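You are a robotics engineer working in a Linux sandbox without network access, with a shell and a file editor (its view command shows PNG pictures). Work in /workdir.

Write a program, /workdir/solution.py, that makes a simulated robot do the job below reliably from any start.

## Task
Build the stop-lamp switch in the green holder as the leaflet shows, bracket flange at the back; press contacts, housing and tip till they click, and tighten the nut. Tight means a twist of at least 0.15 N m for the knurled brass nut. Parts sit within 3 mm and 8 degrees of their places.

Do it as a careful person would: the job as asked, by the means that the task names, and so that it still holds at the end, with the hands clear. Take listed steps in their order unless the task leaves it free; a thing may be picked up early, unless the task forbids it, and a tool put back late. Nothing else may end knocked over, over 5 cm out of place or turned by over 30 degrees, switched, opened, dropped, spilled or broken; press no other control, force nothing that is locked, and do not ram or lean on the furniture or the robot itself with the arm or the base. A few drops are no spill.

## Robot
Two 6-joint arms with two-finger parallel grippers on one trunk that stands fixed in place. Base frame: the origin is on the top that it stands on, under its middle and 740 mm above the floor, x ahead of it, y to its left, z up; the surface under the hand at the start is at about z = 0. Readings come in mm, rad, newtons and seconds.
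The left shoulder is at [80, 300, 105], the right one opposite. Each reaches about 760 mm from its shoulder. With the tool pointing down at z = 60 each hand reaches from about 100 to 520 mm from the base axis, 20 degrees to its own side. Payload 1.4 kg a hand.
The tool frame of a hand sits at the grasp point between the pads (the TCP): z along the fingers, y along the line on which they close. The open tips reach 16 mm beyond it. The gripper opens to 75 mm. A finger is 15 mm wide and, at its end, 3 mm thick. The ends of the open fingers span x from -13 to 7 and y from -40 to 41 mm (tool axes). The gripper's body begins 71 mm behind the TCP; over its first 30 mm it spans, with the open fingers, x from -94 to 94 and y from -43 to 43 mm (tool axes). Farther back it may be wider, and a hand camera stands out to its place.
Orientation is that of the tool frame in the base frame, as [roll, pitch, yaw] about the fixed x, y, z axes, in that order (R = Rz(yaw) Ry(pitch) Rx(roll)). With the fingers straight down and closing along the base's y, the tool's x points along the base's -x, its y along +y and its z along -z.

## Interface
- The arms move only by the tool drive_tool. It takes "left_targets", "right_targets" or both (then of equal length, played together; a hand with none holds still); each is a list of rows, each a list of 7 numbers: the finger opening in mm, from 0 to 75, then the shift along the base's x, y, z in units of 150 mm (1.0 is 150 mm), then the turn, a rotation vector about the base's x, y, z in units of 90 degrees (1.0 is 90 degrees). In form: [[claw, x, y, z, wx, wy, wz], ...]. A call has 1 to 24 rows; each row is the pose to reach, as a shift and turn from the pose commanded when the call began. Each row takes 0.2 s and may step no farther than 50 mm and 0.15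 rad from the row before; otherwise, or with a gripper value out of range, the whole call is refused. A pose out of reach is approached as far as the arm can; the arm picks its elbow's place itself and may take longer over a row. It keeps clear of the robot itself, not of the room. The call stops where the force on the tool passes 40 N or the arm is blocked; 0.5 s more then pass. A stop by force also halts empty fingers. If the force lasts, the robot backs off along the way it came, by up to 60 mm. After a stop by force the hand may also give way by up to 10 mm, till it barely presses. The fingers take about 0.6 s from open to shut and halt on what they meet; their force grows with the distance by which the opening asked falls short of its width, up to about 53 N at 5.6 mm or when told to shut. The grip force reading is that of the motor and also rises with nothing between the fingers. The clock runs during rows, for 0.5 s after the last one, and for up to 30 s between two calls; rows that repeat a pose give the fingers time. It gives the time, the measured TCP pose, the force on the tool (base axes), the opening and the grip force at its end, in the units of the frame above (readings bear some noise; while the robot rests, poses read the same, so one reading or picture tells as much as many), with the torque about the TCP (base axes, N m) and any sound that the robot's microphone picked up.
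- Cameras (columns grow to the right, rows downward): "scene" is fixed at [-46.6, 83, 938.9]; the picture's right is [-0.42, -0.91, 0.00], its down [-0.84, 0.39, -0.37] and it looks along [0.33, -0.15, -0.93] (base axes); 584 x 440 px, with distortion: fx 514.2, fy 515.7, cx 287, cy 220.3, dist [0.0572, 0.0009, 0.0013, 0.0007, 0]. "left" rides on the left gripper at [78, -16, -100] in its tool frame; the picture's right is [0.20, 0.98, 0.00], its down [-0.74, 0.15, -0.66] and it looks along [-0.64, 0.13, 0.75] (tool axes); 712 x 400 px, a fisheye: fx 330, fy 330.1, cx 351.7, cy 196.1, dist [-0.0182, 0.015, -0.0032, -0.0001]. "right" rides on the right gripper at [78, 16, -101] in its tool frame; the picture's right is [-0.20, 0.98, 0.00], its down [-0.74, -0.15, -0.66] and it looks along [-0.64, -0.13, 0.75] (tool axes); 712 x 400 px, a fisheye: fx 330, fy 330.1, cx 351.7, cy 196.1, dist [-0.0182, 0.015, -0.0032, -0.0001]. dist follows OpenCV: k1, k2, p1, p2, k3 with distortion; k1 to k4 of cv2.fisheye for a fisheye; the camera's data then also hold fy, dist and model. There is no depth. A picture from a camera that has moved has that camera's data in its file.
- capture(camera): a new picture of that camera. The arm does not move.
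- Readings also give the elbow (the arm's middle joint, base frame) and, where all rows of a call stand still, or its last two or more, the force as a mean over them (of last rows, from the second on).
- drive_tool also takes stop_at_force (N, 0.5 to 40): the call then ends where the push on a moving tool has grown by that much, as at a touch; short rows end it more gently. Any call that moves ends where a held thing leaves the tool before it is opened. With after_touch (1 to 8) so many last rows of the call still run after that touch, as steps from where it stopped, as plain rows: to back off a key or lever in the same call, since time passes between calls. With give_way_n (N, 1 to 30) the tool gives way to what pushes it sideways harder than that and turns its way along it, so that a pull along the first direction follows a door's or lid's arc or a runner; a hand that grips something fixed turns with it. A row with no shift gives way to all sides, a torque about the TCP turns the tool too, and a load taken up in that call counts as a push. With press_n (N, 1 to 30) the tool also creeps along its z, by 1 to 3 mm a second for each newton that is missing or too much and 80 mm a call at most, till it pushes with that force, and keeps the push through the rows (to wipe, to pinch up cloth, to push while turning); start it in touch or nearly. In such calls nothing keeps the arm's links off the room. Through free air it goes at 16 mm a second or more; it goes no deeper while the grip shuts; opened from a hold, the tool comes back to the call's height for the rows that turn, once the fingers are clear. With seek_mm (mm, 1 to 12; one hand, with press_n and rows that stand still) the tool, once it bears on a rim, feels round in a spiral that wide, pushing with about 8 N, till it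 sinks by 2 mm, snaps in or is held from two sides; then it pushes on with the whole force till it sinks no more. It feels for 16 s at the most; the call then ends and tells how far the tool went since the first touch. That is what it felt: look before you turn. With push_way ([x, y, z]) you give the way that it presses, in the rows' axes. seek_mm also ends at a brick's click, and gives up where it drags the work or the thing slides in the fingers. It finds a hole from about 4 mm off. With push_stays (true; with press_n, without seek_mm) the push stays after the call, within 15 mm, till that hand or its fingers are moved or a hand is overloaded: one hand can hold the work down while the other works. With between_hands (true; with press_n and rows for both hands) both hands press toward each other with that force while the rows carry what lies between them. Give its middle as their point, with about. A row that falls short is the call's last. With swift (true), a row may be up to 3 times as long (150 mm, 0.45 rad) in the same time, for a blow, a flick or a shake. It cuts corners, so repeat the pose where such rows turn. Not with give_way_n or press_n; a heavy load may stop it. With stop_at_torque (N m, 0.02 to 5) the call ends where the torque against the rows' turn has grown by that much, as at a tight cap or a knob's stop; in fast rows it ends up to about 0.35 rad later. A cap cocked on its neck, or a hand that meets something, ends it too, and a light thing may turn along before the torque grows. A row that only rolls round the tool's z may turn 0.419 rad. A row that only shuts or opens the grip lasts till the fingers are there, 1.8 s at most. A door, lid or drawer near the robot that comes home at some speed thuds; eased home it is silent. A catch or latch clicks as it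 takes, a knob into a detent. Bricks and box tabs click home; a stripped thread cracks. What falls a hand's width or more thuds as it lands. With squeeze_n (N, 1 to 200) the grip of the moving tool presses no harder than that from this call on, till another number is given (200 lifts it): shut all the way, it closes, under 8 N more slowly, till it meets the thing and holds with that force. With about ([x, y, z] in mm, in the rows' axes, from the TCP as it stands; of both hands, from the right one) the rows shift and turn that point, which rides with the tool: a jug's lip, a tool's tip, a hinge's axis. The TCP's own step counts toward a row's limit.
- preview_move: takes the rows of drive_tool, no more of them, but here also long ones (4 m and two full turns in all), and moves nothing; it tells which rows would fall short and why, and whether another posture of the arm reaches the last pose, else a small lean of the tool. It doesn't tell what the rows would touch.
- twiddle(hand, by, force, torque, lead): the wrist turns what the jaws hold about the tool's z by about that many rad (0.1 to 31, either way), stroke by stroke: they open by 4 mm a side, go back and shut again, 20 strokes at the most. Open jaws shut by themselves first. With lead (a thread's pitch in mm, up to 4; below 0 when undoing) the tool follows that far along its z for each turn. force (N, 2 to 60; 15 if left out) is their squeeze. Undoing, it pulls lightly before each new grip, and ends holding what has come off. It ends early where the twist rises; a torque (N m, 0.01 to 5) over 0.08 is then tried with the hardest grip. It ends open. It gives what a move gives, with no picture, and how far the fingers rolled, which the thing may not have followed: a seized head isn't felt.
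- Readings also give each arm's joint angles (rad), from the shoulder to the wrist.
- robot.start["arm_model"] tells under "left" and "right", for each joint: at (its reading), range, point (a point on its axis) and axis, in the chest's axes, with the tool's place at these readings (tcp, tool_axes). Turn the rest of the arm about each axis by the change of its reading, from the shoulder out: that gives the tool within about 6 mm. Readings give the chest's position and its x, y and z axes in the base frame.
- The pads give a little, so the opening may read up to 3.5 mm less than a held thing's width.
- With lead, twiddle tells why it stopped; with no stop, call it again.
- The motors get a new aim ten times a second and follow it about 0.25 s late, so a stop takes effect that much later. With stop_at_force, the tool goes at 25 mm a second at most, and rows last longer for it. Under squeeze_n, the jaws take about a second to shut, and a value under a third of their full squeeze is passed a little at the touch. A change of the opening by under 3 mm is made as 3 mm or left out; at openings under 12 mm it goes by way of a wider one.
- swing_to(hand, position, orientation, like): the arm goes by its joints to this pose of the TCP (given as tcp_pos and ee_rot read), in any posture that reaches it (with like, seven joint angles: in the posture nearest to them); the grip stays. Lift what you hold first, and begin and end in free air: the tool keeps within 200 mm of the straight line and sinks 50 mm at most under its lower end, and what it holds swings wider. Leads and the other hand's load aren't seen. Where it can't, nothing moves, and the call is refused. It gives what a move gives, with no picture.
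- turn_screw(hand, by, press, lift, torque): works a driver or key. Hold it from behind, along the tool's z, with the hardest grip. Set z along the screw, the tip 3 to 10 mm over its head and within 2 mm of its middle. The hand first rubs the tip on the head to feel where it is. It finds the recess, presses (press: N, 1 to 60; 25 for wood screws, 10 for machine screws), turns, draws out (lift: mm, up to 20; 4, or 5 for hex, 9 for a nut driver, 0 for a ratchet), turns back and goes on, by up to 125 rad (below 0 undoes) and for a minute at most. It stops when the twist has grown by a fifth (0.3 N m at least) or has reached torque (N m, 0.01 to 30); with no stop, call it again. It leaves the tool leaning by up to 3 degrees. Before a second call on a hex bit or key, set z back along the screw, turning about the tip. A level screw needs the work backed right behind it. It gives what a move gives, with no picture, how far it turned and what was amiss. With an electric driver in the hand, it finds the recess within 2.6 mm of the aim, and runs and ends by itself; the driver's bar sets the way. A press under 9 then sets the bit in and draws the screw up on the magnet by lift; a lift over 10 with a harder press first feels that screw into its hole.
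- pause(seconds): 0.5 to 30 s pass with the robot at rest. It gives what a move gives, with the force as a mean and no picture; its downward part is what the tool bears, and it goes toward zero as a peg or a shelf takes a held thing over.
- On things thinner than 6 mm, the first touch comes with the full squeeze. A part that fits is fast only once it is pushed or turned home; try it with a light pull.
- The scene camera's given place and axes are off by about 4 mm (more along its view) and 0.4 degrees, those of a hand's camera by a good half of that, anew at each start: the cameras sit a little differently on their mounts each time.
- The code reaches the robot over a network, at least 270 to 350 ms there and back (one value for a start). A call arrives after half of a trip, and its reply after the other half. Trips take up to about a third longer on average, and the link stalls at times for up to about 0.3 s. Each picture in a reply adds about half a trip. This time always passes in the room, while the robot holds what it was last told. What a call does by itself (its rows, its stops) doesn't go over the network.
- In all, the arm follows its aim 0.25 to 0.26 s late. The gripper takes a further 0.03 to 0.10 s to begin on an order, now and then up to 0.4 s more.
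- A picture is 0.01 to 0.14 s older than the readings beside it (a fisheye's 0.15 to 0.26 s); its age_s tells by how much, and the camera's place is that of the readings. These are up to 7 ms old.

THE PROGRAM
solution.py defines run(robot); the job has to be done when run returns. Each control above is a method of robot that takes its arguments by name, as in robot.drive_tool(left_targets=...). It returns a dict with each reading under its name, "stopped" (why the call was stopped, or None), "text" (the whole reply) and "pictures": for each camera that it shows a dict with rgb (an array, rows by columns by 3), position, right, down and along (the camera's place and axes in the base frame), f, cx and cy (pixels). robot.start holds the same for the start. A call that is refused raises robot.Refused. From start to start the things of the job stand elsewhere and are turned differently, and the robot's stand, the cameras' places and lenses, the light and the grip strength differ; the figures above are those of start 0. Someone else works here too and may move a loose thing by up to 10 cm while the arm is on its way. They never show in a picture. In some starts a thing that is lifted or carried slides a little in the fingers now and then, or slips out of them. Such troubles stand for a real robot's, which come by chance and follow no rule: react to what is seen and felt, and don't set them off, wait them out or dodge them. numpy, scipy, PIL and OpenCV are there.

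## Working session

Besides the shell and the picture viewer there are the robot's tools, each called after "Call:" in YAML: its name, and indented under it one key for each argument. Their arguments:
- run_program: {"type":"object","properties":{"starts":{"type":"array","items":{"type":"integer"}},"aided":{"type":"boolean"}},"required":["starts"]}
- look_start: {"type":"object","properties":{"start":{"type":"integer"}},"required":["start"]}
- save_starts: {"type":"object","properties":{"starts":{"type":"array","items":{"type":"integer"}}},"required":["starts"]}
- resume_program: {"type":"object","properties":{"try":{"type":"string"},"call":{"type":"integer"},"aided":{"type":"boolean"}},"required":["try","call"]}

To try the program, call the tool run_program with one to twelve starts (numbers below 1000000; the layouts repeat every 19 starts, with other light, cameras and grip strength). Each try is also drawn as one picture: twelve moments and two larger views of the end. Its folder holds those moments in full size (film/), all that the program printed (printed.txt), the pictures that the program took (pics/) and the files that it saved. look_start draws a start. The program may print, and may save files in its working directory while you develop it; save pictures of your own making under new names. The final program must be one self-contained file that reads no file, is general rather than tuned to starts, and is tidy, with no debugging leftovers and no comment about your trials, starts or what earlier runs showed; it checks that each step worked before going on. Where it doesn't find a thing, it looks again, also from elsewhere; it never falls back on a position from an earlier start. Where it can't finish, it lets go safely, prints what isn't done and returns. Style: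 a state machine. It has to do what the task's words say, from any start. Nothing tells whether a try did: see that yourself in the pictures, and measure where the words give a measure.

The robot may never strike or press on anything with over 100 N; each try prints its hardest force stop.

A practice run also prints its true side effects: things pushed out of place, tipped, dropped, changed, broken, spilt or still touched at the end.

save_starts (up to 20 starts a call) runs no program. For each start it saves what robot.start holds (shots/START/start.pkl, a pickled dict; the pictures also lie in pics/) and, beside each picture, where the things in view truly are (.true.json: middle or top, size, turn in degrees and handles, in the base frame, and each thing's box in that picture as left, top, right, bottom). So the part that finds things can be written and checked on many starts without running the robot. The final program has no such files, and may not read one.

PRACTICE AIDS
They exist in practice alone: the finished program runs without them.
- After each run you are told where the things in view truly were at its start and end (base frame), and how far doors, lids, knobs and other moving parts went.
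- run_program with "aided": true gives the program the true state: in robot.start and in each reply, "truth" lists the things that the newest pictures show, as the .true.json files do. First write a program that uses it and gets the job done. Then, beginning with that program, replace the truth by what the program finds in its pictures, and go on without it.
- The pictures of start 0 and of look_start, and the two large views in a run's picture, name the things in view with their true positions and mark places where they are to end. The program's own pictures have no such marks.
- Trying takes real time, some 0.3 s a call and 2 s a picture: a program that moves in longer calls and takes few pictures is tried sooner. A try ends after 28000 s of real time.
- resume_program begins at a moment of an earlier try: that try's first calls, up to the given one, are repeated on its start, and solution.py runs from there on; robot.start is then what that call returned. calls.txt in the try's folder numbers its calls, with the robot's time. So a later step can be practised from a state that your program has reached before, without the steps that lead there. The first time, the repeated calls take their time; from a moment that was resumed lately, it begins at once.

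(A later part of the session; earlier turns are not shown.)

```bash
cd /workdir && cat src/f_find.py; cat src/g_plan.py
```

```text
# ---------------------------------------------------------------------------- finding things

def lying_flat(shift, yaw):
    """Firmness of a pose that may slide and turn on the table."""
    return stiffness([shift, shift, 0.05], [0.001, 0.001, yaw])


def blobs(view, tint, height, smallest, largest):
    """Places of the patches of a colour whose area, in mm^2 at that height, is in a range."""
    mask = np.uint8(view.tint(tint) > 0.5)
    _, _, stats, centres = cv2.connectedComponentsWithStats(mask)
    found = []
    for area, pixel in zip(stats[1:, 4], centres[1:]):
        if area >= 3 and view.ray(pixel)[2] < -0.35:
            point = view.at_height(pixel, height)
            if smallest <= area * (norm(point - view.eye) / view.focal[0]) ** 2 <= largest:
                found.append(point)
    return found


def holder_candidates(view):
    """Poses of the holder that the scene picture allows, the likeliest first."""
    fits = []
    for point in blobs(view, "green", 20, 400, 4500):
        if not 120 < point[0] < 520 or abs(point[1]) > 450:
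            continue
        place = pose(point * [1, 1, 0])
        pixel = view.project(place[:3, 3])
        search = Search(view, pixel, 12, span_in(view, HOLDER, place))
        tries = [(*search.peak(search.edge_scores(HOLDER, place @ spun(Z, yaw))), yaw)
                 for yaw in np.arange(-45, 46, 5) * DEG]
        score, shift, yaw = max(tries, key=lambda t: t[0])
        start = pose(view.at_height(pixel + shift, 0), turn(Z * yaw))
        fit = fit_thing([view], HOLDER, start, lying_flat(5, 0.1), reaches=NARROW)
        fits.append((score + fit.agreement, fit.pose))
    return sorted(fits, key=lambda f: -f[0])


def register(bench, view, names=("holder", "rack", "stand"), rough=False):
    """Fits a hand camera's pose to the fixtures in its picture; False if they don't show."""
    others = [thing for name, thing in bench.things.items() if name not in names] + bench.loads()
    fixtures = [bench.things[name] for name in names if name in bench.things]
    counts = [len(view.seen_edges(*thing, others)[0]) * (norm(thing[1][:3, 3] - view.eye) < 330)
              for thing in fixtures]
    if sum(counts) < 70 and not rough:
        return False
    clearest = fixtures[int(np.argmax(counts))]
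    fixtures = [thing for thing, count in zip(fixtures, counts) if count or rough]
    prior, fits = view.pose, []
    for depth, radius in ((0, 56), (-7, 56), (7, 56)) if rough else ((0, 0), (0, 16), (-3, 16), (3, 16)):
        view.pose = shifted(prior, depth * unit(clearest[1][:3, 3] - prior[:3, 3]))
        if radius:
            aim_camera(view, *clearest, radius, np.arange(-8, 9, 2) * DEG if rough else (0,))
        firmness = stiffness(12, 0.06) if rough else stiffness(2, 0.01)
        fits.append(fit_camera(view, fixtures, firmness, others, prior=None if rough else prior))
        if fits[-1].agreement > 0.78:
            break
    fit = max(fits, key=lambda f: f.agreement)
    view.registered = fit.agreement > 0.55 and fit.count > 70
    view.pose = fit.pose if view.registered else prior
    if fit.agreement < 0.72 or norm(gap(fit.pose, prior)[:3]) > 2.2: note("register", view.arm.side, len(fits), round(fit.agreement, 2), fit.count, show(gap(fit.pose, prior)))  # dev
    if view.registered:
        view.arm.learn(view, fit.information)
    return view.registered


def colour_of(bench, view, kind, name):
    """Where a picture has the kind's colour, where it is open, and where known things have it too."""
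    known = [thing for key, thing in bench.things.items() if key != name]
    trunk = cv2.dilate(view.mask([thing for thing in known if thing[0] in (MAST, FOOT)]), np.ones((11, 11), np.uint8))
    opened = np.float32(1 - (cv2.dilate(view.mask(view.hands()) | trunk, np.ones((7, 7), np.uint8)) | view.blind))
    alike = view.mask(known, tint=kind.tint)
    if kind.tint == "white":
        alike |= view.mask(known, tint="grey")
    alike = np.float32(cv2.dilate(alike, np.ones((3, 3), np.uint8)))
    return view.tint(kind.tint) * opened * (1 - alike), opened, alike


def seeds(bench, view, kind, name):
    """Places, at the height of the kind's middle, where a picture shows a patch that may be it."""
    colour = colour_of(bench, view, kind, name)[0]
    mask = cv2.morphologyEx(np.uint8(colour > 0.45), cv2.MORPH_CLOSE, np.ones((3, 3), np.uint8))
    _, _, stats, centres = cv2.connectedComponentsWithStats(mask)
    height, found = carry(kind.rests[0], kind.centre)[2], []
    for area, pixel in zip(stats[1:, 4], centres[1:]):
        if area < 6 or view.ray(pixel)[2] > -0.5:
            continue
        point = view.at_height(pixel, height)
        share = area / (view.scale_at(point) * kind.size) ** 2
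        near = 10 < point[0] < bench.holder[0, 3] + 230 and -420 < point[1] - bench.holder[1, 3] < 350
        if 0.035 < share < 1.6 and near and not bench.floor.beyond[bench.floor.cell(point)]:
            found.append(point)
    return found


def view_merit(view, kind, point):
    """How well a picture shows a thing at a place: large, from above and uncovered."""
    ring = point + kind.size / 2 * np.array([[0, 0, 0], [1, 0, 0], [-1, 0, 0], [0, 1, 0], [0, -1, 0]])
    free = view.shows(view.project(ring), 6) & ~view.hidden(ring, (), 2)
    steep = -unit(point - view.eye)[2]
    return view.scale_at(point) * free[0] * free.mean() ** 3 * min(1, 1.4 * steep) ** 2


class Finder:
    """Tries poses of one thing on the part of a picture around a point."""

    def __init__(self, bench, view, kind, name, point, radius):
        self.bench, self.view, self.kind, self.name = bench, view, kind, name
        self.pixel, scale = view.project(point), view.scale_at(point)
        self.search = Search(view, self.pixel, radius * scale + 2, 0.75 * kind.size * scale + 12)
        colour, opened, self.alike = colour_of(bench, view, kind, name)
        self.colour, self.opened = self.search.cut(colour), self.search.cut(opened * (1 - self.alike))
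        self.others = bench.near(point, 90, skip=(name,))

    def fill(self, place):
        return self.search.fill_scores(self.kind.shape, place, self.kind.tint, self.colour, self.opened)

    def slide(self, place):
        """The best score of a pose slid over its level, and that pose."""
        score, shift = self.search.peak(self.search.edge_scores(self.kind.shape, place) + 0.6 * self.fill(place))
        middle = carry(place, self.kind.centre)
        return score, shifted(place, self.view.at_height(self.view.project(middle) + shift, middle[2]) - middle)

    def judge(self, place):
        """Fits a pose to the edges; its score from 0 to 1 and the fitted pose."""
        firmness = stiffness([3, 3, 0.03], self.kind.play(place, 0.001), pivot=place[:3, :3] @ self.kind.centre)
        place = fit_thing([self.view], self.kind.shape, place, firmness, self.others, (4, 3, 2.2, 1.6, 1.6)).pose
        return self.score(place), place

    def score(self, place):
        """How well a pose explains the picture, from 0 to 1."""
        middle = carry(place, self.kind.centre)
        shift = np.round(self.view.project(middle) - self.pixel).astype(int).clip(-self.search.radius, self.search.radius)
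        centred = shifted(place, self.view.at_depth(self.view.project(middle) - shift, middle) - middle)
        fill = self.fill(centred)[shift[1] + self.search.radius, shift[0] + self.search.radius]
        outline = self.view.mask([(self.kind.shape, place)])
        share = 0.45 * (1 - (outline * self.alike).sum() / (outline.sum() + 1))
        score = (0.55 * self.own_edges(place) + share * fill) / (0.6 + 0.89 * share)
        housed = any(norm(carry(home, self.kind.centre) - middle) < 4 for home in homes(self.bench, self.kind))
        inside = 0 if housed else -self.bench.distance(carry(place, self.kind.shape.skin(3)), (self.name,), 0)
        return float(score * min(1, 0.3 + self.setting(outline)) * np.clip(1.2 - 0.2 * inside, 0.4, 1))

    def own_edges(self, place):
        """The share of a pose's edges that the picture shows, other than those of known things."""
        view = self.view
        points, tangents = view.seen_edges(self.kind.shape, place, self.others)
        if len(points) < 4:
            return 0.0
        pixels, normals, _ = view.outline(place, points, tangents)
        offsets, contrast = view.find_edges(pixels, normals, 1.6)
        shown = ((contrast - 3) / 9).clip(0, 1) * (np.abs(offsets) < 0.8)
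        known, across = self.known_edges
        apart = pixels[:, None] - known
        beside = (np.abs((apart * across).sum(axis=2)) < 1.3) & (np.linalg.norm(apart, axis=2) < 3.5)
        explained = (beside & (np.abs(normals @ across.T) > 0.95)).any(axis=1)
        return shown[~explained].sum() / max(25, len(points) - 0.5 * explained.sum())

    def known_edges(self):
        """Pixels and normals of the edges of the things round about."""
        found = [(np.zeros((0, 2)),) * 2]
        for thing in self.others:
            points, tangents = self.view.seen_edges(*thing, [other for other in self.others if other[1] is not thing[1]])
            found += [self.view.outline(thing[1], points, tangents)[:2]] if len(points) else []
        return [np.vstack(column) for column in zip(*found)]

    def setting(self, outline):
        """How much of what lies round an outline is table, or known things."""
        view = self.view
        ring = cv2.dilate(outline, np.ones((15, 15), np.uint8)) > cv2.dilate(outline, np.ones((5, 5), np.uint8))
        known = cv2.dilate(view.mask(self.others + view.hands()), np.ones((5, 5), np.uint8)) | view.blind
        return np.maximum(view.tint("table"), known)[ring].sum() / (ring.sum() + 1)

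    def refind(self, place):
        return self.judge(self.slide(place)[1])

    def best(self, rests, levels=None):
        """The best of all turns of some rests, on the table or on a fixture."""
        tries = []
        for rest in rests:
            height = carry(rest, self.kind.centre)[2]
            for level in self.levels(height) if levels is None else levels:
                foot = self.view.at_height(self.pixel, level + height) - height * Z
                tries += [self.slide(pose(foot, turn(Z * yaw)) @ rest) for yaw in self.kind.yaws(rest)]
        tries.sort(key=lambda t: -t[0])
        return max((self.judge(place) for _, place in tries[:4]), key=lambda t: t[0])

    def levels(self, height):
        levels = {0.0}
        for level in (0, 8, 20):
            top = self.bench.support(self.view.at_height(self.pixel, level + height))
            if abs(top - level) < 7:
                levels.add(round(top, 1))
        return levels


def homes(bench, kind):
    """Poses on the fixtures that are made for a kind of part."""
    rack, stand = (bench.things.get(name, (None, None))[1] for name in ("rack", "stand"))
    places = {"contact": [(rack, (0, y, 6)) for y in (-42, -4, 4, 42)],
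              "plunger": [(rack, (0, y, 14.9)) for y in (-37.3, 37.3)],
              "washer": [(stand, (0, -32.3, 17))] + [(stand, (0, y, 4.9)) for y in (-12, -4, 4, 11)]}
    return [shifted(fixture, fixture[:3, :3] @ point) for key, entries in places.items() if KINDS[key] is kind
            for fixture, point in entries if fixture is not None]


def clusters(bench, views, kind, name):
    """One point for each place where the pictures show the kind's colour."""
    points = [(view_merit(view, kind, point), point) for view in views for point in seeds(bench, view, kind, name)]
    kept = []
    for merit, point in sorted(points, key=lambda p: -p[0]):
        if merit > 0.3 and all(norm(point - other) > 4 + 0.25 * kind.size for other in kept):
            kept.append(point)
    return kept


def sighting(bench, views, kind, name, point, attempt):
    """The pose that attempt(finder) gives near a point, scored in the two pictures that show it best."""
    ranked = sorted(views, key=lambda view: -view_merit(view, kind, point))[:2]
    ranked = [view for view in ranked if view_merit(view, kind, point) > 0.3]
    if not ranked:
        return 0.0, None
    score, place = attempt(Finder(bench, ranked[0], kind, name, point, 3 + 0.25 * kind.size))
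    if len(ranked) > 1 and score > 0.25:
        second = Finder(bench, ranked[1], kind, name, carry(place, kind.centre), 2.5).refind(place)[0]
        areas = [share * view.mask([(kind.shape, place)]).sum() + 1 for share, view in zip((0.6, 0.4), ranked)]
        score = np.average([score, second], weights=areas)
    return score, place


def overhang(bench, kind, name, place):
    """How far the middle of a thing lies beyond the points at which it touches the table and other things."""
    skin, middle = carry(place, kind.shape.skin(2)), carry(place, kind.centre)
    gaps = [shape.distance(carry(inverse(at), skin)) for shape, at in bench.near(middle, kind.size, (name,))]
    touching = skin[np.min(gaps + [skin[:, 2]], axis=0) < 2.2]
    if len(touching) == 0:
        return kind.size
    return max(0, -cv2.pointPolygonTest(cv2.convexHull(np.float32(touching[:, :2])), tuple(middle[:2]), True))


def leaning(bench, views, kind, name, point):
    """The best pose with any tilt that two pictures allow near a point, and its score."""
    finders = [Finder(bench, view, kind, name, point, 6 + 0.25 * kind.size) for view in views]
    downs, tries = [], []
    for index, height in enumerate(np.linspace(-0.99, 0.99, 80)):
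        down = np.r_[np.sqrt(1 - height ** 2) * turn(Z * 2.4 * index)[:2, 0], height]
        if any(angle_between(twin[:3, :3] @ down, other) < 14 * DEG for twin in kind.twins(24) for other in downs):
            continue
        downs.append(down)
        for yaw in np.arange(18) * 20 * DEG:
            rotation = turn(Z * yaw) @ turn_onto(down, -Z)
            scores, places = zip(*(finder.slide(pose(point - rotation @ kind.centre, rotation)) for finder in finders))
            middle, apart = meeting([view.eye for view in views], [carry(place, kind.centre) for place in places])
            tries.append((sum(scores) - 0.04 * apart, pose(middle - rotation @ kind.centre, rotation)))
    found = []
    for _, start in sorted(tries, key=lambda t: -t[0])[:14]:
        firmness = stiffness(2, 0.12, pivot=start[:3, :3] @ kind.centre)
        place = hunt(views, kind, start, firmness, finders[0].others).pose
        place = shifted(place, max(0, -carry(place, kind.corners)[:, 2].min()) * Z)
        score = np.mean([finder.score(place) for finder in finders])
        found.append((score - 0.025 * min(8, overhang(bench, kind, name, place)), place))
    return max(found, key=lambda f: f[0])


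def at_home(bench, views, kind, name, home):
    point = carry(home, kind.centre)
    broadside = [view for view in views if not kind.shape.sheets or abs(unit(point - view.eye) @ home[:3, 1]) > 0.2]
    return sighting(bench, broadside or views, kind, name, point, lambda finder: finder.refind(home))


def candidates(bench, views, kind, name, rests, levels=None):
< truncated lines 274-305 >
...en(found), [(round(s, 2), show_pose(bench, p)) for s, p in found[:3]])  # dev
    return found


# ---------------------------------------------------------------------------- choosing grips

FINGER_ENDS = np.vstack([carry(place, FINGER.corners[0]) for place in finger_places(0)])
HAND_ENDS = np.array([(97, 0, -86), (-94, 0, -71), (-80, 0, -56)])
FINGER_MARKS = [(6, 3, TIP), (1, 3, TIP), (-4.4, 3, TIP), (6, 4.5, 4), (-13, 3.5, 7), (-22, 4, -2), (6, 6.5, -10)]
STOPOVER_COST = 5.0


class Site:
    """A pose in which a part is taken or left, the lift above it and how far it may fall.

    A part that is left on an edge tips over into another site.
    """

    def __init__(self, name, kind, place, lift, drop=0.0, final=False, lean_cost=1.0, margin=3, tips_to=None):
        self.name, self.kind, self.place, self.tips_to = name, kind, place, tips_to
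        self.lift, self.drop, self.final, self.lean_cost, self.margin = lift, drop, final, lean_cost, margin
        self.toll = 0 if final else STOPOVER_COST
        if tips_to:
            self.toll += 1.5 + 3 * norm(gap(place, tips_to.place)[3:])

    def holds(self, bench, arm, grips, takes):
        """The holds that pass the quick tests; takes tells whether for taking, for leaving or for both."""
        poses = np.array([grip.pose for grip in grips])
        widths = np.array([grip.width for grip in grips])
        result = []
        for place in self.kind.variants(self.place):
            tools, rooms = place @ poses, {}
            ends = (tools[:, 2, :3] @ FINGER_ENDS.T).min(axis=1) + tools[:, 2, 3]
            ends = ends - np.abs(tools[:, 2, 1]) * (widths / 2 + 2) + self.drop
            hand = (tools[:, 2, :3] @ HAND_ENDS.T).min(axis=1) + tools[:, 2, 3]
            upright = np.flatnonzero((tools[:, 2, 2] < -0.48) & (np.abs(tools[:, 2, 1]) < 0.5)
                                     & (ends > -0.3) & (hand > self.margin))
            for index, doubt in zip(upright, self.crowding(bench, tools[upright], widths[upright])):
                tool = tools[index]
                attitude = (self, arm, *tool[:3, :2].round(2).ravel())
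                if attitude not in rooms:
                    rooms[attitude] = min(arm.true.room(arm.true.guess(shifted(tool, lift * Z)) - arm.true.errors[:6])
                                          for lift in (0, self.lift))
                if rooms[attitude] > 0.01:
                    lean = np.arccos(min(1, -tool[2, 2])) / (25 * DEG)
                    cost = self.lean_cost * lean ** 2 + 6 * max(0, 0.16 - rooms[attitude]) + 2 * abs(tool[2, 1])
                    result += [Hold(attitude, grips[index], place, taking, cost, doubt) for taking in takes]
        return result

    def crowding(self, bench, tools, widths):
        """A quick guess of what the things round the site add to the cost of each pose of the tool."""
        marks = np.array([(x, side * y, z) for x, y, z in FINGER_MARKS for side in (-1, 1)])
        local = marks + np.sign(marks * Y) * (widths[:, None, None] / 2 + 3)
        points = local @ tools[:, :3, :3].transpose(0, 2, 1) + tools[:, None, :3, 3] + (4 + self.drop) * Z
        gaps = np.full(len(tools), 8.0)
        for shape, place in bench.near(self.place[:3, 3], self.kind.size / 2 + 40, (self.name,)):
            apart = shape.distance(carry(inverse(place), points.reshape(-1, 3)))
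            gaps = np.minimum(gaps, apart.reshape(-1, len(marks)).min(axis=1))
        return 0.6 * (4 - gaps).clip(0) + 4 * (gaps < -1)


class Hold:
    """One grip on a part at one site, to take it or to leave it there, and what that costs."""

    __slots__ = "attitude grip place taking site arm cost doubt checked opening drop".split()

    def __init__(self, attitude, grip, place, taking, cost, doubt):
        self.attitude, self.grip, self.place, self.taking = attitude, grip, place, taking
        self.site, self.arm = attitude[:2]
        self.cost = cost + (grip.cost if taking else self.site.toll)
        self.doubt, self.checked, self.opening, self.drop = doubt, False, grip.width + 8, 0.0

    @property
    def tool(self):
        return self.place @ self.grip.pose

    @property
    def twin(self):
        return inverse(self.site.place) @ self.place

    def check(self, bench):
        """Adds what tight room costs; infinite where the hand doesn't fit."""
        site, tool = self.site, self.tool
        self.checked, plain, self.cost = True, self.cost, np.inf
        body = np.inf
        for lift in (0, site.lift / 2, site.lift):
            joints = self.arm.reach(shifted(tool, lift * Z))
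            body = -1 if joints is None else min(body, bench.body_gap(self.arm, joints, (site.name,)))
            if body < site.margin:
                return
        shunned = sum(norm(gap(other, tool) * [1, 1, 1, 25, 25, 25]) < 14 for other in bench.shunned)
        self.cost = plain + 2.5 * shunned + 0.15 * max(0, 15 - body) + self.fit_fingers(bench)

    def fit_fingers(self, bench):
        """Chooses the opening and the drop; gives what the lack of room round the fingers costs."""
        site, width, skip = self.site, self.grip.width, (self.site.name,)
        if self.taking and bench.finger_gap(self.tool, width + 1.5, things=[(site.kind.shape, self.place)]) < 0:
            return np.inf
        flat = np.ptp(carry(self.place, site.kind.corners)[:, 2]) < 3
        spares, best = (9, 6, 4.5) if self.taking or site.tips_to else (5, 3.6), np.inf
        drops = np.linspace(0, site.drop, 4) if site.drop and not self.taking else [0]
        for spare, drop in itertools.product(spares, drops):
            extra = 0.25 * (spares[0] - spare) + 0.2 * drop
            if extra >= best:
                continue
            tool = shifted(self.tool, drop * Z)
            near = min(bench.finger_gap(tool, opening, skip) for opening in (width, width + spare))
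            if near < (-0.3 if flat else 0.4):
                continue
            aside = min(bench.finger_gap(shifted(tool, lift * Z), width + spare, skip) for lift in (3, 8, 16))
            tips = np.vstack([carry(tool @ place, FINGER.skin(7)) for place in finger_places(width + spare)])
            unknown = bench.floor.distance(tips).min()
            extra += 0.4 * max(0, 1.5 - near) + 0.6 * max(0, 4 - aside) + 0.5 * max(0, 5 - unknown)
            if aside > 0.4 and unknown > -3 and extra < best:
                best, self.opening, self.drop = extra, width + spare, drop
        return best


def cheapest_chain(bench, holds, start, seat):
    """About the cheapest chain of holds from a site, or from a hand's grip, to the seat; and its cost.

    Holds are checked only as a chain needs them. One that disappoints casts doubt on those of its attitude.
    """
    nodes, attitudes = {seat: 0, start: 1}, {}
    links = [(hold.site.tips_to or hold.site, (hold.arm, hold.grip))[::1 if hold.taking else -1] for hold in holds]
    tails, heads = np.int32([[nodes.setdefault(node, len(nodes)) for node in link] for link in links]).reshape(-1, 2).T
    groups = np.array([attitudes.setdefault(hold.attitude, len(attitudes)) for hold in holds])
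    unchecked = np.array([not hold.checked for hold in holds])
    costs = np.array([hold.cost + hold.doubt * (not hold.checked) for hold in holds])
    for checks in range(900):
        weights, ahead = costs + unchecked * (0.4 + 0.012 * checks), np.r_[0, np.full(len(nodes) - 1, np.inf)]
        for _ in range(8):
            np.minimum.at(ahead, tails, weights + ahead[heads])
        if np.isinf(ahead[1]):
            break
        chain = []
        while not chain or heads[chain[-1]]:
            node = heads[chain[-1]] if chain else 1
            chain.append(np.where(tails == node, weights + ahead[heads], np.inf).argmin())
        if not unchecked[chain].any():
            return [holds[index] for index in chain], costs[chain].sum()
        for index in chain[-1:] + chain:
            if unchecked[index]:
                holds[index].check(bench)
                surprise = holds[index].cost - costs[index]
                costs[index], unchecked[index] = holds[index].cost, False
                costs[unchecked & (groups == groups[index])] += np.clip(0.3 * surprise, 0, 0.7)
                if np.isinf(surprise):
                    break
    return None, np.inf


def free_spots(bench, name, kind, arm):
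    """Yields bare places on the table, well apart, where this hand may leave a part for the right hand."""
    def cost(spot):
        radius = norm((spot - bench.right.base)[:2])
        room = bench.room(np.array([spot + 3 * Z]), (name,), 110) - kind.size / 2
        stretch = max(0, norm((spot - arm.base)[:2]) - 380)
        tight = 3 * max(0, 45 - room) + 0.7 * max(0, 90 - room) + 1000 * (room < 15)
        return tight + 0.6 * abs(radius - 255) + stretch + 0.15 * norm(spot - bench.holder[:3, 3])

    spots = sorted((np.array([x, y, 0.0]) for x in range(120, 420, 12) for y in range(-400, 200, 12)), key=cost)
    while spots:
        yield spots[0]
        spots = [spot for spot in spots if norm(spot - spots[0]) > 85]


def stopovers(bench, seat, arm):
    """Yields groups of sites where a part may be left on its way, the likeliest first.

    A sheet may also lie on the rack with its head over the edge, where a hand can lean farther.
    """
    name, kind = seat.name, seat.kind
    rests = [rest for rest in kind.rests if kind.steadiness(rest) > 0.41]
    if kind.shape.sheets and "rack" in bench.things:
        rack, head = bench.things["rack"][1], heading(rests[0][:3, 2])
        edges = [(side * 11, y, np.pi * (side < 0)) for side in (-1, 1) for y in (-40, -20, 0, 20, 40)]
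        edges += [(0, side * 52.4, side * np.pi / 2) for side in (-1, 1)]
        places = [rack @ pose((x, y, RACK.high[2]), turn(Z * (yaw - head))) @ rests[0] for x, y, yaw in edges]
        yield [Site(name, kind, place, 30, margin=6) for place in places
               if bench.distance(carry(place, kind.shape.skin(2)) + 5 * Z, (name,)) > 4]
    for spot in itertools.islice(free_spots(bench, name, kind, arm), 5):
        frames = [(rest, pose(spot, turn(Z * yaw))) for rest in rests for yaw in kind.yaws(rest)[::2]]
        sites = [Site(name, kind, frame @ rest, 30, drop=1.0, margin=6) for rest, frame in frames]
        yield sites
        yield [Site(name, kind, frame @ tilted, 30, drop=5.0, margin=6, tips_to=site)
               for site, (rest, frame) in zip(sites, frames) for tilted in kind.tilts(rest)]


def best_way(bench, seat, source=None, arm=None, grip=None, toll=0.0):
    """The holds that bring a part to its seat, from a site or from a hand's grip; or None.

    Stopovers are added till the way is cheap enough. The toll is for keeping the grip to the end.
    """
    grips, arms = seat.kind.grips, (bench.right, bench.left)
    holds = seat.holds(bench, bench.right, grips, [False]) if source else []
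    if source:
        start, arm = source, arms[bool(source.place[1, 3] > bench.holder[1, 3] + 60)]
        holds += [hold for hand in arms for hold in source.holds(bench, hand, grips, [True])]
    else:
        start, holds = (arm, grip), seat.holds(bench, arm, [grip], [False]) if arm is bench.right else []
        for hold in holds:
            hold.cost += toll
    way, cost = cheapest_chain(bench, holds, start, seat)
    if cost > STOPOVER_COST + 3 and not source:
        holds += seat.holds(bench, bench.right, grips, [False])
    for count, sites in enumerate(stopovers(bench, seat, arm) if cost > STOPOVER_COST + 3 else ()):
        for site, hand in itertools.product(sites, arms):
            if norm((site.place[:3, 3] - hand.base)[:2]) < 500:
                holds += site.holds(bench, hand, grips, [False] if site.tips_to else [True, False])
                holds += site.holds(bench, hand, [grip], [False]) if hand is arm and not source else []
        way, cost = min((way, cost), cheapest_chain(bench, holds, start, seat), key=lambda found: found[1])
        if cost < 14 + 9 * count or len(holds) > 250000:
            break
    note("way", round(cost, 1), len(holds), sum(h.checked for h in holds), *[show_hold(bench, hold) for hold in way or []])  # dev
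    return way


def way_to_watch(bench, shape, place, busy):
    """Waypoints to where the left camera sees a part and the holder from the side, or None."""
    arm, target = bench.left, carry(place, np.vstack(shape.corners).mean(axis=0))
    right_tool = bench.right.true.forward(busy[0])[0]
    right_eye = carry(right_tool, bench.right.mount[:3, 3])
    covers = bench.right.solids(right_tool) + bench.near(target, 200)
    lowest = carry(place, shape.skin(3))
    lowest = lowest[lowest[:, 2] < lowest[:, 2].min() + 14]
    marks = carry(bench.holder, HOLDER.points[HOLDER.points[:, 2] > 7][::12]) + 0.5 * Z

    def merit(eye):
        shares = []
        for points in (lowest, marks):
            hidden = np.zeros(len(points), bool)
            for thing, at in covers:
                hidden |= thing.hides(carry(inverse(at), points), carry(inverse(at), eye), -0.3)
            shares.append(1 - hidden.mean())
        across = np.sin(angle_between(eye - target, right_eye - target))
        return shares[0] * min(1, 2 * shares[1]) * across * (200 / norm(eye - target)) ** 0.7

    def framed(camera):
        seen = unit(carry(inverse(camera), [target, bench.holder[:3, 3] + 15 * Z]))
        aside = np.abs(seen[:, 0])
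        return ((aside < 0.68) & (seen[:, 1] > -0.42) & (seen[:, 1] < np.minimum(0.3, 0.8 * aside - 0.08))
                & (seen[:, 2] > 0)).all()

    def free(joints):
        return all(bench.arm_gap(arm, joints, other) > 9 for other in busy) and bench.clearance(arm, joints) > 8

    toward = heading(arm.base - target)
    eyes = [target + distance * np.array([np.cos(toward + a) * np.cos(e), np.sin(toward + a) * np.cos(e), np.sin(e)])
            for distance in (200, 230, 260, 300) for a in np.arange(-40, 41, 13) * DEG
            for e in np.array([13, 21, 30, 40]) * DEG]
    camera = arm.tool @ arm.mount
    staying = merit(camera[:3, 3]) if framed(camera) and free(arm.joints) else 0
    for value, eye in sorted(((merit(eye), eye) for eye in eyes), key=lambda e: -e[0]):
        if staying > 0.8 * value:
            break
        options = []
        for lean, spin in itertools.product(np.arange(2, 80, 9) * DEG, np.arange(-100, 101, 25) * DEG):
            rotation = arm.attitude(eye, spin, lean)
            tool = pose(eye - rotation @ arm.mount[:3, 3], rotation)
            tips = carry(tool, TIP * Z)
            if tips[2] > bench.ceiling + 12 and tips[1] > target[1] + 35 and framed(tool @ arm.mount):
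                options.append((-norm((tips - right_tool[:3, 3])[:2]), tool))
        for _, tool in sorted(options, key=lambda option: option[0])[:4]:
            joints = arm.reach(tool)
            path = bench.route(arm, joints, 7) if joints is not None and free(joints) else None
            if path is not None:
                return path
    return [] if staying else None
```

```bash
cd /workdir && sed -n 272,306p src/f_find.py; cat src/d_arm.py
```

```text
def candidates(bench, views, kind, name, rests, levels=None):
    return [sighting(bench, views, kind, name, point, lambda finder: finder.best(rests, levels))
            for point in clusters(bench, views, kind, name)]


def locate_fixture(bench, views, name):
    """The pose of the rack or the stand that best fits all pictures of it, or None."""
    kind, fits = KINDS[name], []
    for score, place in sorted(candidates(bench, views, kind, name, [pose()], [0.0]), key=lambda f: -f[0])[:4]:
        if score > 0.5:
            place = pose(place[:3, 3] * [1, 1, 0], turn(Z * heading(place[:3, 0])))
            near = [view for view in views if view.registered and view_merit(view, kind, place[:3, 3]) > 0.4]
            if near:
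                clearest = max(near, key=lambda view: view_merit(view, kind, place[:3, 3]))
                place = Finder(bench, clearest, kind, name, carry(place, kind.centre), 9).slide(place)[1]
                fits.append(fit_thing(near, kind.shape, place, lying_flat(4, 0.05), bench.near(place[:3, 3], 150)))
    note("fixture", name, [(round(f.agreement, 2), f.count, show_pose(bench, f.pose)) for f in fits])  # dev
    fit = max(fits, key=lambda f: f.agreement, default=None)
    return fit.pose if fit is not None and fit.agreement > 0.45 else None


def locate(bench, views, kind, name, rests):
    """The (score, pose) pairs that the pictures offer for a part, the best first."""
    twins = [place[:3, 3] for key, (shape, place) in bench.things.items() if key != name and shape is kind.shape]

    def ranked(found):
        return sorted((f for f in found if f[0] > 0 and all(norm(f[1][:3, 3] - twin) > 8 for twin in twins)),
                      key=lambda f: -f[0])

    found = ranked(at_home(bench, views, kind, name, home) for home in homes(bench, kind))
    if not found or found[0][0] < 0.62:
        found = ranked(found + candidates(bench, views, kind, name, rests))
    note("locate", name, len(found), [(round(s, 2), show_pose(bench, p)) for s, p in found[:3]])  # dev
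    return found


# ---------------------------------------------------------------------------- arms

JOINTS = [0, 1, 3, 4, 5, 6]
FINGERS_DOWN = np.diag([-1.0, 1, -1])
POSE_WEIGHT = np.array([1, 1, 1, 150, 150, 150])


class Stopped(Exception):
    """The robot ended a move early."""


class Chain:
    """An arm's kinematics, as the robot reads them or with their errors.

    The errors are the joints' zeros, the sag of three joints, the tool's seat and the base's place.
    """

    SPREAD = np.array([0.03] + [0.035] * 5 + [0.008] * 3 + [1.0, 1.0, 2.0] + [0.005] * 3 + [8.0] * 2)

    def __init__(self, start, side):
        model = start["arm_model"][side]
        chest = np.array(start["chest position"], float).round()
        self.home = np.array(model["at"])[JOINTS]
        self.limits = np.array(model["range"])[JOINTS]
        self.points = np.array(model["point"])[JOINTS] + chest
        self.axes = unit(np.array(model["axis"])[JOINTS])
        self.tool = pose(model["tcp"] + chest,
                         Rotation.from_matrix(np.array(model["tool_axes"]).T).as_matrix())
        self.errors = None

    def links(self, joints):
        """The tool's pose, and each joint's axis and a point on it."""
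        rotation, shift, axes, points = np.eye(3), np.zeros(3), [], []
        for axis, point, angle in zip(self.axes, self.points, joints - self.home):
            axes.append(rotation @ axis)
            points.append(rotation @ point + shift)
            rotation = rotation @ turn(axis * angle)
            shift = points[-1] - rotation @ point
        return pose(shift, rotation) @ self.tool, np.array(axes), np.array(points)

    def plain(self, joints):
        tool, axes, points = self.links(joints)
        return tool, np.vstack([np.cross(axes, tool[:3, 3] - points).T, axes.T])

    def actual(self, joints):
        """The angles at which the joints truly stand."""
        sag = self.errors[6:9] * self.plain(joints)[1][2, 1:4] / 300
        return joints + self.errors[:6] + np.r_[0, sag, 0, 0]

    def forward(self, joints):
        """The tool's pose and its Jacobian."""
        if self.errors is None:
            return self.plain(joints)
        tool, jacobian = self.plain(self.actual(joints))
        tool = tool @ pose(self.errors[9:12], turn(self.errors[12:15]))
        return shifted(tool, np.r_[self.errors[15:], 0]), jacobian

    def guess(self, tool):
        """Joint angles from the arm's build, good enough to start from."""
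        base, shoulder, elbow, wrist, cross, flange = self.points
        centre = np.r_[flange[:2], cross[2]]
        aim = carry(tool @ inverse(self.tool), centre) - base
        swing = heading(aim)
        local = turn(-Z * swing) @ tool[:3, :3] @ self.tool[:3, :3].T
        pitch = np.arctan2(local[0, 2], local[2, 2])
        roll, spin = -np.arcsin(np.clip(local[1, 2], -1, 1)), np.arctan2(local[1, 0], local[1, 1])
        aim = np.array([norm(aim[:2]), 0, aim[2]]) + base - shoulder - turn(Y * pitch) @ (centre - wrist)
        aim, upper, fore = aim[::2], (elbow - shoulder)[::2], (wrist - elbow)[::2]
        a, b = norm(upper), norm(fore)
        bend = np.arccos(np.clip((aim @ aim - a * a - b * b) / (2 * a * b), -1, 1))
        first = heading(upper) - heading(aim) - np.arctan2(b * np.sin(bend), a + b * np.cos(bend))
        second = bend - heading(upper) + heading(fore)
        signs = np.sign((self.axes * [Z, Y, Y, Y, X, Z]).sum(axis=1))
        return self.home + signs * [swing, first, second, wrap(pitch - first - second), roll, spin]

    def solve(self, tool, joints=None):
        """The joint angles for a tool pose, limits aside; None where there are none."""
        joints = self.guess(tool) if joints is None else joints
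        for _ in range(10):
            reached, jacobian = self.forward(joints)
            miss = gap(tool, reached) * POSE_WEIGHT
            if np.abs(miss).max() < 0.02:
                return joints
            weighted = jacobian * POSE_WEIGHT[:, None]
            step = np.linalg.solve(weighted.T @ weighted + 4 * np.eye(6), weighted.T @ miss)
            joints = joints + step * min(1, 0.4 / np.abs(step).max())
        return None

    def room(self, joints):
        """How far the joints are from their nearest limit."""
        if joints is None:
            return -1.0
        return float(min((joints - self.limits[:, 0]).min(), (self.limits[:, 1] - joints).min()))


class Arm:
    """One arm: where its hand truly is, what it was last told, and its moves."""

    FRICTION = np.array([1, 4, 2.5, 6.5, 7.5, 8]) * 1e-3
    MOST_LAG = np.array([25, 35, 40, 45, 40, 45]) * 1e-3
    JOINT_STIFFNESS = np.array([300, 420, 280, 15, 15, 15]) * 1e3
    READ_NOISE = 1.5e-3
    MARGIN = 0.04

    def __init__(self, robot, side):
        self.robot, self.side, self.reply = robot, side, robot.start
        self.sign = 1 if side == "right" else -1
        self.told, self.true = Chain(robot.start, side), Chain(robot.start, side)
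        self.true.errors = np.zeros(len(Chain.SPREAD))
        self.base = self.told.points[0]
        self.palm = palm_shape(self.sign)
        lens = np.array([[-0.2031, -0.7385, -0.643], [0.9792, -0.1533, -0.1332], [0, -0.6565, 0.7543]])
        if side == "left":
            lens = np.diag([1, -1, 1]) @ lens @ np.diag([-1, 1, 1])
        self.mount = pose([78.2, 16.2 * self.sign, -98.5], Rotation.from_matrix(lens).as_matrix())
        self.read = self.told.home.copy()
        self.command = self.read.copy()
        self.bias, self.way, self.jitter = np.zeros((3, 6))
        self.grip, self.opening = 75.0, 75.0
        self.sightings, self.sounds = [], ""

    @property
    def joints(self):
        return self.read + self.bias

    @property
    def tool(self):
        return self.true.forward(self.joints)[0]

    @property
    def force(self):
        return np.array(self.reply[self.side + "_contact_force"], float)

    @property
    def twist(self):
        """The torque about the vertical that the tool meets."""
        return float(self.reply[self.side + "_wrist_torque"][2])

    def solids(self, tool=None, opening=None):
        tool = self.tool if tool is None else tool
        places = finger_places(self.opening if opening is None else opening)
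        return [(FINGER, tool @ place) for place in places] + [(self.palm, tool)]

    def balls(self, joints):
        """Centres of the balls, with BALL_RADII, that cover the links from the shoulder to the wrist."""
        _, axes, points = self.true.links(self.true.actual(joints))
        shoulder, elbow, wrist, cross, flange = points[1:] + np.r_[self.true.errors[15:], 0]
        ahead = unit(wrist - elbow)
        crest = elbow + 30 * ahead + 55 * np.cross(ahead, axes[2])
        shares = np.linspace(0, 1, 6)[:, None]
        return np.vstack([shoulder + shares * (elbow - shoulder), crest + shares * (wrist - crest),
                          cross, cross - 36 * self.sign * axes[4], flange])

    def reach(self, tool, joints=None):
        """The joint angles that truly bring the tool to a pose, or None."""
        if joints is None and self.true.room(self.true.guess(tool)) < -0.2:
            return None
        joints = self.true.solve(tool, joints)
        return joints if self.true.room(joints) > self.MARGIN else None

    def attitude(self, point, spin, lean=0.0, tilt=0.0):
        """A tool orientation, told against the line from the arm's base to a point."""
        return (turn(Z * heading(point - self.base)) @ turn(-Y * lean) @ turn(X * tilt)
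                @ turn(Z * spin) @ FINGERS_DOWN)

    # ------------------------------------------------------------------------ seeing

    def take(self, reply):
        self.reply = reply
        self.sounds += str(reply.get("heard") or "")
        self.opening = float(reply[self.side + "_opening"])
        angles = np.array(reply[self.side + "_joint angles"], float)[JOINTS]
        tool = pose(reply[self.side + "_tcp_pos"],
                    Rotation.from_euler("xyz", reply[self.side + "_ee_rot"]).as_matrix())
        solved = self.told.solve(tool, angles)
        self.read = angles if solved is None else (angles + solved) / 2
        return reply

    def look(self):
        """A picture from the hand's camera, placed by the calibrated readings."""
        view = View(self.robot.capture(camera=self.side)["pictures"][self.side])
        view.arm, view.joints = self, self.read.copy()
        view.pose = self.tool @ self.mount
        view.hand = self.solids(inverse(self.mount))[:2] + [(CARRIAGE, inverse(self.mount))]
        return view

    def fit_mount(self, views):
        """Finds the camera's seat on the hand from the fingers in (view, opening) pairs."""
        def gather(place, reach, afresh):
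            terms = []
            for view, opening in views:
                view.pose, view.hand = place, []
                fingers = [(FINGER, at) for at in finger_places(opening)]
                for (_, at), other in zip(fingers, fingers[::-1]):
                    world, offsets, weights, slopes, clear = edge_terms(view, at, *view.seen_edges(FINGER, at, [other]), reach)
                    terms.append((world, offsets, weights, -slopes, clear))
            return terms

        ray = unit(TIP * Z - self.mount[:3, 3])
        starts = [shifted(self.mount, depth * ray + [0, y, z])
                  for depth in (-7, 0, 7) for y in (-3, 0, 3) for z in (-4, 0, 4)]
        fit = max((solve_pose(start, self.mount, stiffness(5, 0.003), gather, WIDE) for start in starts),
                  key=lambda fit: fit.agreement)
        self.mount = fit.pose
        return fit.agreement

    def calibrate(self):
        """Fits the chain's errors to all sightings of the fixtures."""
        for robust in (np.inf, 60, 25, 25):
            normal = np.diag(1 / Chain.SPREAD ** 2)
            pull = -normal @ self.true.errors
            for joints, camera, information in self.sightings:
                tool, jacobian = self.true.forward(joints)
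                lever = np.eye(6)
                lever[:3, 3:] = np.cross(np.eye(3), camera[:3, 3] - tool[:3, 3]).T
                slopes = lever @ np.c_[jacobian, jacobian[:, 1:4] * jacobian[2, 1:4] / 300,
                                       np.kron(np.eye(2), tool[:3, :3]), np.eye(6)[:, :2]]
                play = slopes[:, :6] * self.READ_NOISE
                weight = np.linalg.inv(np.linalg.inv(information + stiffness(50, 1)) + play @ play.T
                                       + np.linalg.inv(stiffness(0.15, 0.0005)))
                miss = gap(camera, tool @ self.mount)
                weight = weight / (1 + miss @ weight @ miss / robust)
                normal, pull = normal + slopes.T @ weight @ slopes, pull + slopes.T @ weight @ miss
            self.true.errors = self.true.errors + np.linalg.solve(normal, pull)
        self.bias = np.zeros(6)

    def learn(self, view, information):
        """Takes the hand's pose from a view whose camera was fitted to the fixtures."""
        if all(np.abs(view.joints - sighting[0]).max() > 0.1 for sighting in self.sightings):
            self.sightings.append((view.joints, view.pose, information))
            self.calibrate()
        joints = self.true.solve(view.pose @ inverse(self.mount), self.joints)
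        if joints is not None and np.array_equal(view.joints, self.read):
            self.bias = joints - self.read

    def correct(self, shift):
        """Takes note that the hand is somewhat off the place where it was thought to be."""
        self.bias = self.bias + np.linalg.lstsq(self.true.forward(self.joints)[1], np.r_[shift, 0, 0, 0], rcond=1e-5)[0]

    # ------------------------------------------------------------------------ moving

    def rows(self, commands):
        origin = self.told.plain(self.command)[0]
        steps = [gap(self.told.plain(command)[0], origin) for command in commands]
        return [[float(v) for v in (self.grip, *step[:3] / 150, *step[3:] / (np.pi / 2))] for step in steps]

    def send(self, commands, **options):
        """Plays joint commands as rows; raises Stopped if the robot ends the move early."""
        low, high = self.told.limits[:, 0] + 0.004, self.told.limits[:, 1] - 0.004
        commands = [np.clip(command, low, high) for command in commands]
        for first in range(0, len(commands), 22):
            batch = commands[first:first + 22]
            reply = self.take(self.robot.drive_tool(**{self.side + "_targets": self.rows(batch)}, **options))
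            trace(self, batch)  # dev
            self.command = batch[-1]
            amiss = reply["stopped"] or next((key for key in reply if "out of reach" in key or "leant" in key), None)
            if amiss:
                self.forget_command()
                raise Stopped(amiss)

    def forget_command(self):
        self.command, self.way, self.jitter = self.read.copy(), np.zeros(6), np.zeros(6)

    def spread(self, commands, pace):
        """Fills in rows between the commands, so that no row is longer than pace."""
        rows, last = [], self.command
        for command in commands:
            moves = np.array([self.told.plain(last + share * (command - last))[1] @ (command - last)
                              for share in (0, 0.5, 1)])
            count = int(np.ceil(max(np.linalg.norm(moves[:, :3], axis=1).max() / pace,
                                    np.linalg.norm(moves[:, 3:], axis=1).max() / 0.13,
                                    np.abs(command - last)[:3].max() / 0.1, 1e-3)))
            rows += [last + (command - last) * (i + 1) / count for i in range(count)]
            last = command
        return rows

    def travel(self, waypoints, pace=36):
        """Goes through joint waypoints in free air."""
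        self.bias, self.jitter = np.zeros((2, 6))
        for a, b in zip([self.command] + waypoints, waypoints):
            self.way = np.where(np.abs(b - a) > 2 * self.FRICTION, np.sign(b - a), self.way)
        rows = self.spread(waypoints, pace)
        self.send(rows + [rows[-1]])
        if (np.abs(self.command - self.read) > self.MOST_LAG).any():
            note("anchor", self.side, ((self.command - self.read) * 1e3).round(1), self.reply["text"][-300:])  # dev
            self.forget_command()

    def line(self, tool, stride):
        """Joint waypoints along the straight line to a pose, as far as it is within reach."""
        waypoints = [self.joints - self.jitter]
        origin = self.true.forward(waypoints[0])[0]
        step = gap(tool, origin)
        count = int(np.ceil(max(norm(step[:3]) / stride, norm(step[3:]) / 0.1, 1e-3)))
        for index in range(count):
            joints = self.true.solve(nudged(origin, step * (index + 1) / count), waypoints[-1])
            if self.true.room(joints) < 0:
                break
            waypoints.append(joints)
        return waypoints

    def glide(self, tool, trust=0.6, stride=4):
        """Goes straight to a pose near by, leading each joint across its friction where it turns.

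        The arm jitters round its aim, so the next move makes up for only a share of the miss.
        """
        waypoints = self.line(tool, stride)
        rows, lead, mark = [], self.command - waypoints[0], waypoints[0]
        for joints in waypoints[1:]:
            moved = ((joints - mark) * self.way > 0) | (np.abs(joints - mark) > 0.2 * self.FRICTION)
            way = np.where(moved, np.sign(joints - mark), self.way)
            lead = lead + (way - self.way) * self.FRICTION
            self.way, mark = way, np.where(moved, joints, mark)
            rows.append(mark + lead)
        if rows:
            rows = self.spread(rows, 45)
            self.send(rows + [rows[-1]])
            self.jitter = (1 - trust) * (self.joints - mark)

    def miss(self, tool, point):
        """How far a point that rides with the tool is from where a tool pose would put it."""
        return carry(tool, point) - carry(self.tool, point)

    def settle(self, tool, tolerance=0.7):
        """Goes to a pose again and again till the fingertips rest close to it; gives their miss."""
        held_up = 0
        for trust in (0.7, 0.5, 0.5, 0.4, 0.4, 0.4):
            miss = self.miss(tool, TIP * Z)
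            held_up = held_up + 1 if miss[2] < -1.6 else 0
            if held_up > 2 or (norm(miss) < tolerance and norm(gap(tool, self.tool)[3:]) < 0.025):
                break
            self.glide(tool, trust)
            tolerance += 0.04
        return self.miss(tool, TIP * Z)

    def lower(self, tool, point, first, last, stride, trust=0.0, slack=2.15):
        """Sinks from one height above a pose to another; False where a point of the tool is held up.

        Misses are made up for only while the tool is still above the pose.
        """
        count, lag = int(np.ceil(max(0, first - last) / stride)), 0.0
        for height in np.linspace(last, first, count + 1)[::-1]:
            aim = shifted(tool, height * Z)
            self.glide(nudged(aim, self.yielding(min(0, 0.8 - lag))), trust * (height > 0.5))
            moved(pose(carry(aim, point)), pose(carry(self.tool, point)), self.force)  # dev
            lag = -self.miss(aim, point)[2]
            if lag + 0.25 * np.clip(self.force[2], 0, 6) > slack:
                return False
        return True

    def draw(self, rise):
        """Pulls the tool straight up in short steps, for a thing in a slot; False if that holds it back."""
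        start, height, lag = self.tool, 0.0, 0.0
        for _ in range(9):
            aim = shifted(start, (height + min(12, 6 + 0.5 * lag)) * Z)
            self.glide(nudged(aim, self.yielding(lag + 1.5)), 0.0)
            moved(aim, self.tool, self.force)  # dev
            height, lag = self.tool[2, 3] - start[2, 3], max(0, aim[2, 3] - self.tool[2, 3])
            if height > rise:
                return True
        self.glide(self.tool)
        return False

    def load(self, force):
        """How far the command must lead the joints for the tool to push with a force."""
        return self.true.forward(self.joints)[1][:3].T @ force / self.JOINT_STIFFNESS

    def yielding(self, lag):
        """How far aside the aim has to lie for a tool that lags below it to pull straight up."""
        give = self.true.forward(self.joints)[1] @ self.load(Z)
        return give * [1, 1, 0, 1, 1, 1] * lag / give[2]

    def set_grip(self, opening, **options):
        self.grip = float(np.clip(opening, 0, 75))
        self.send([self.command] * 3, **options)
```

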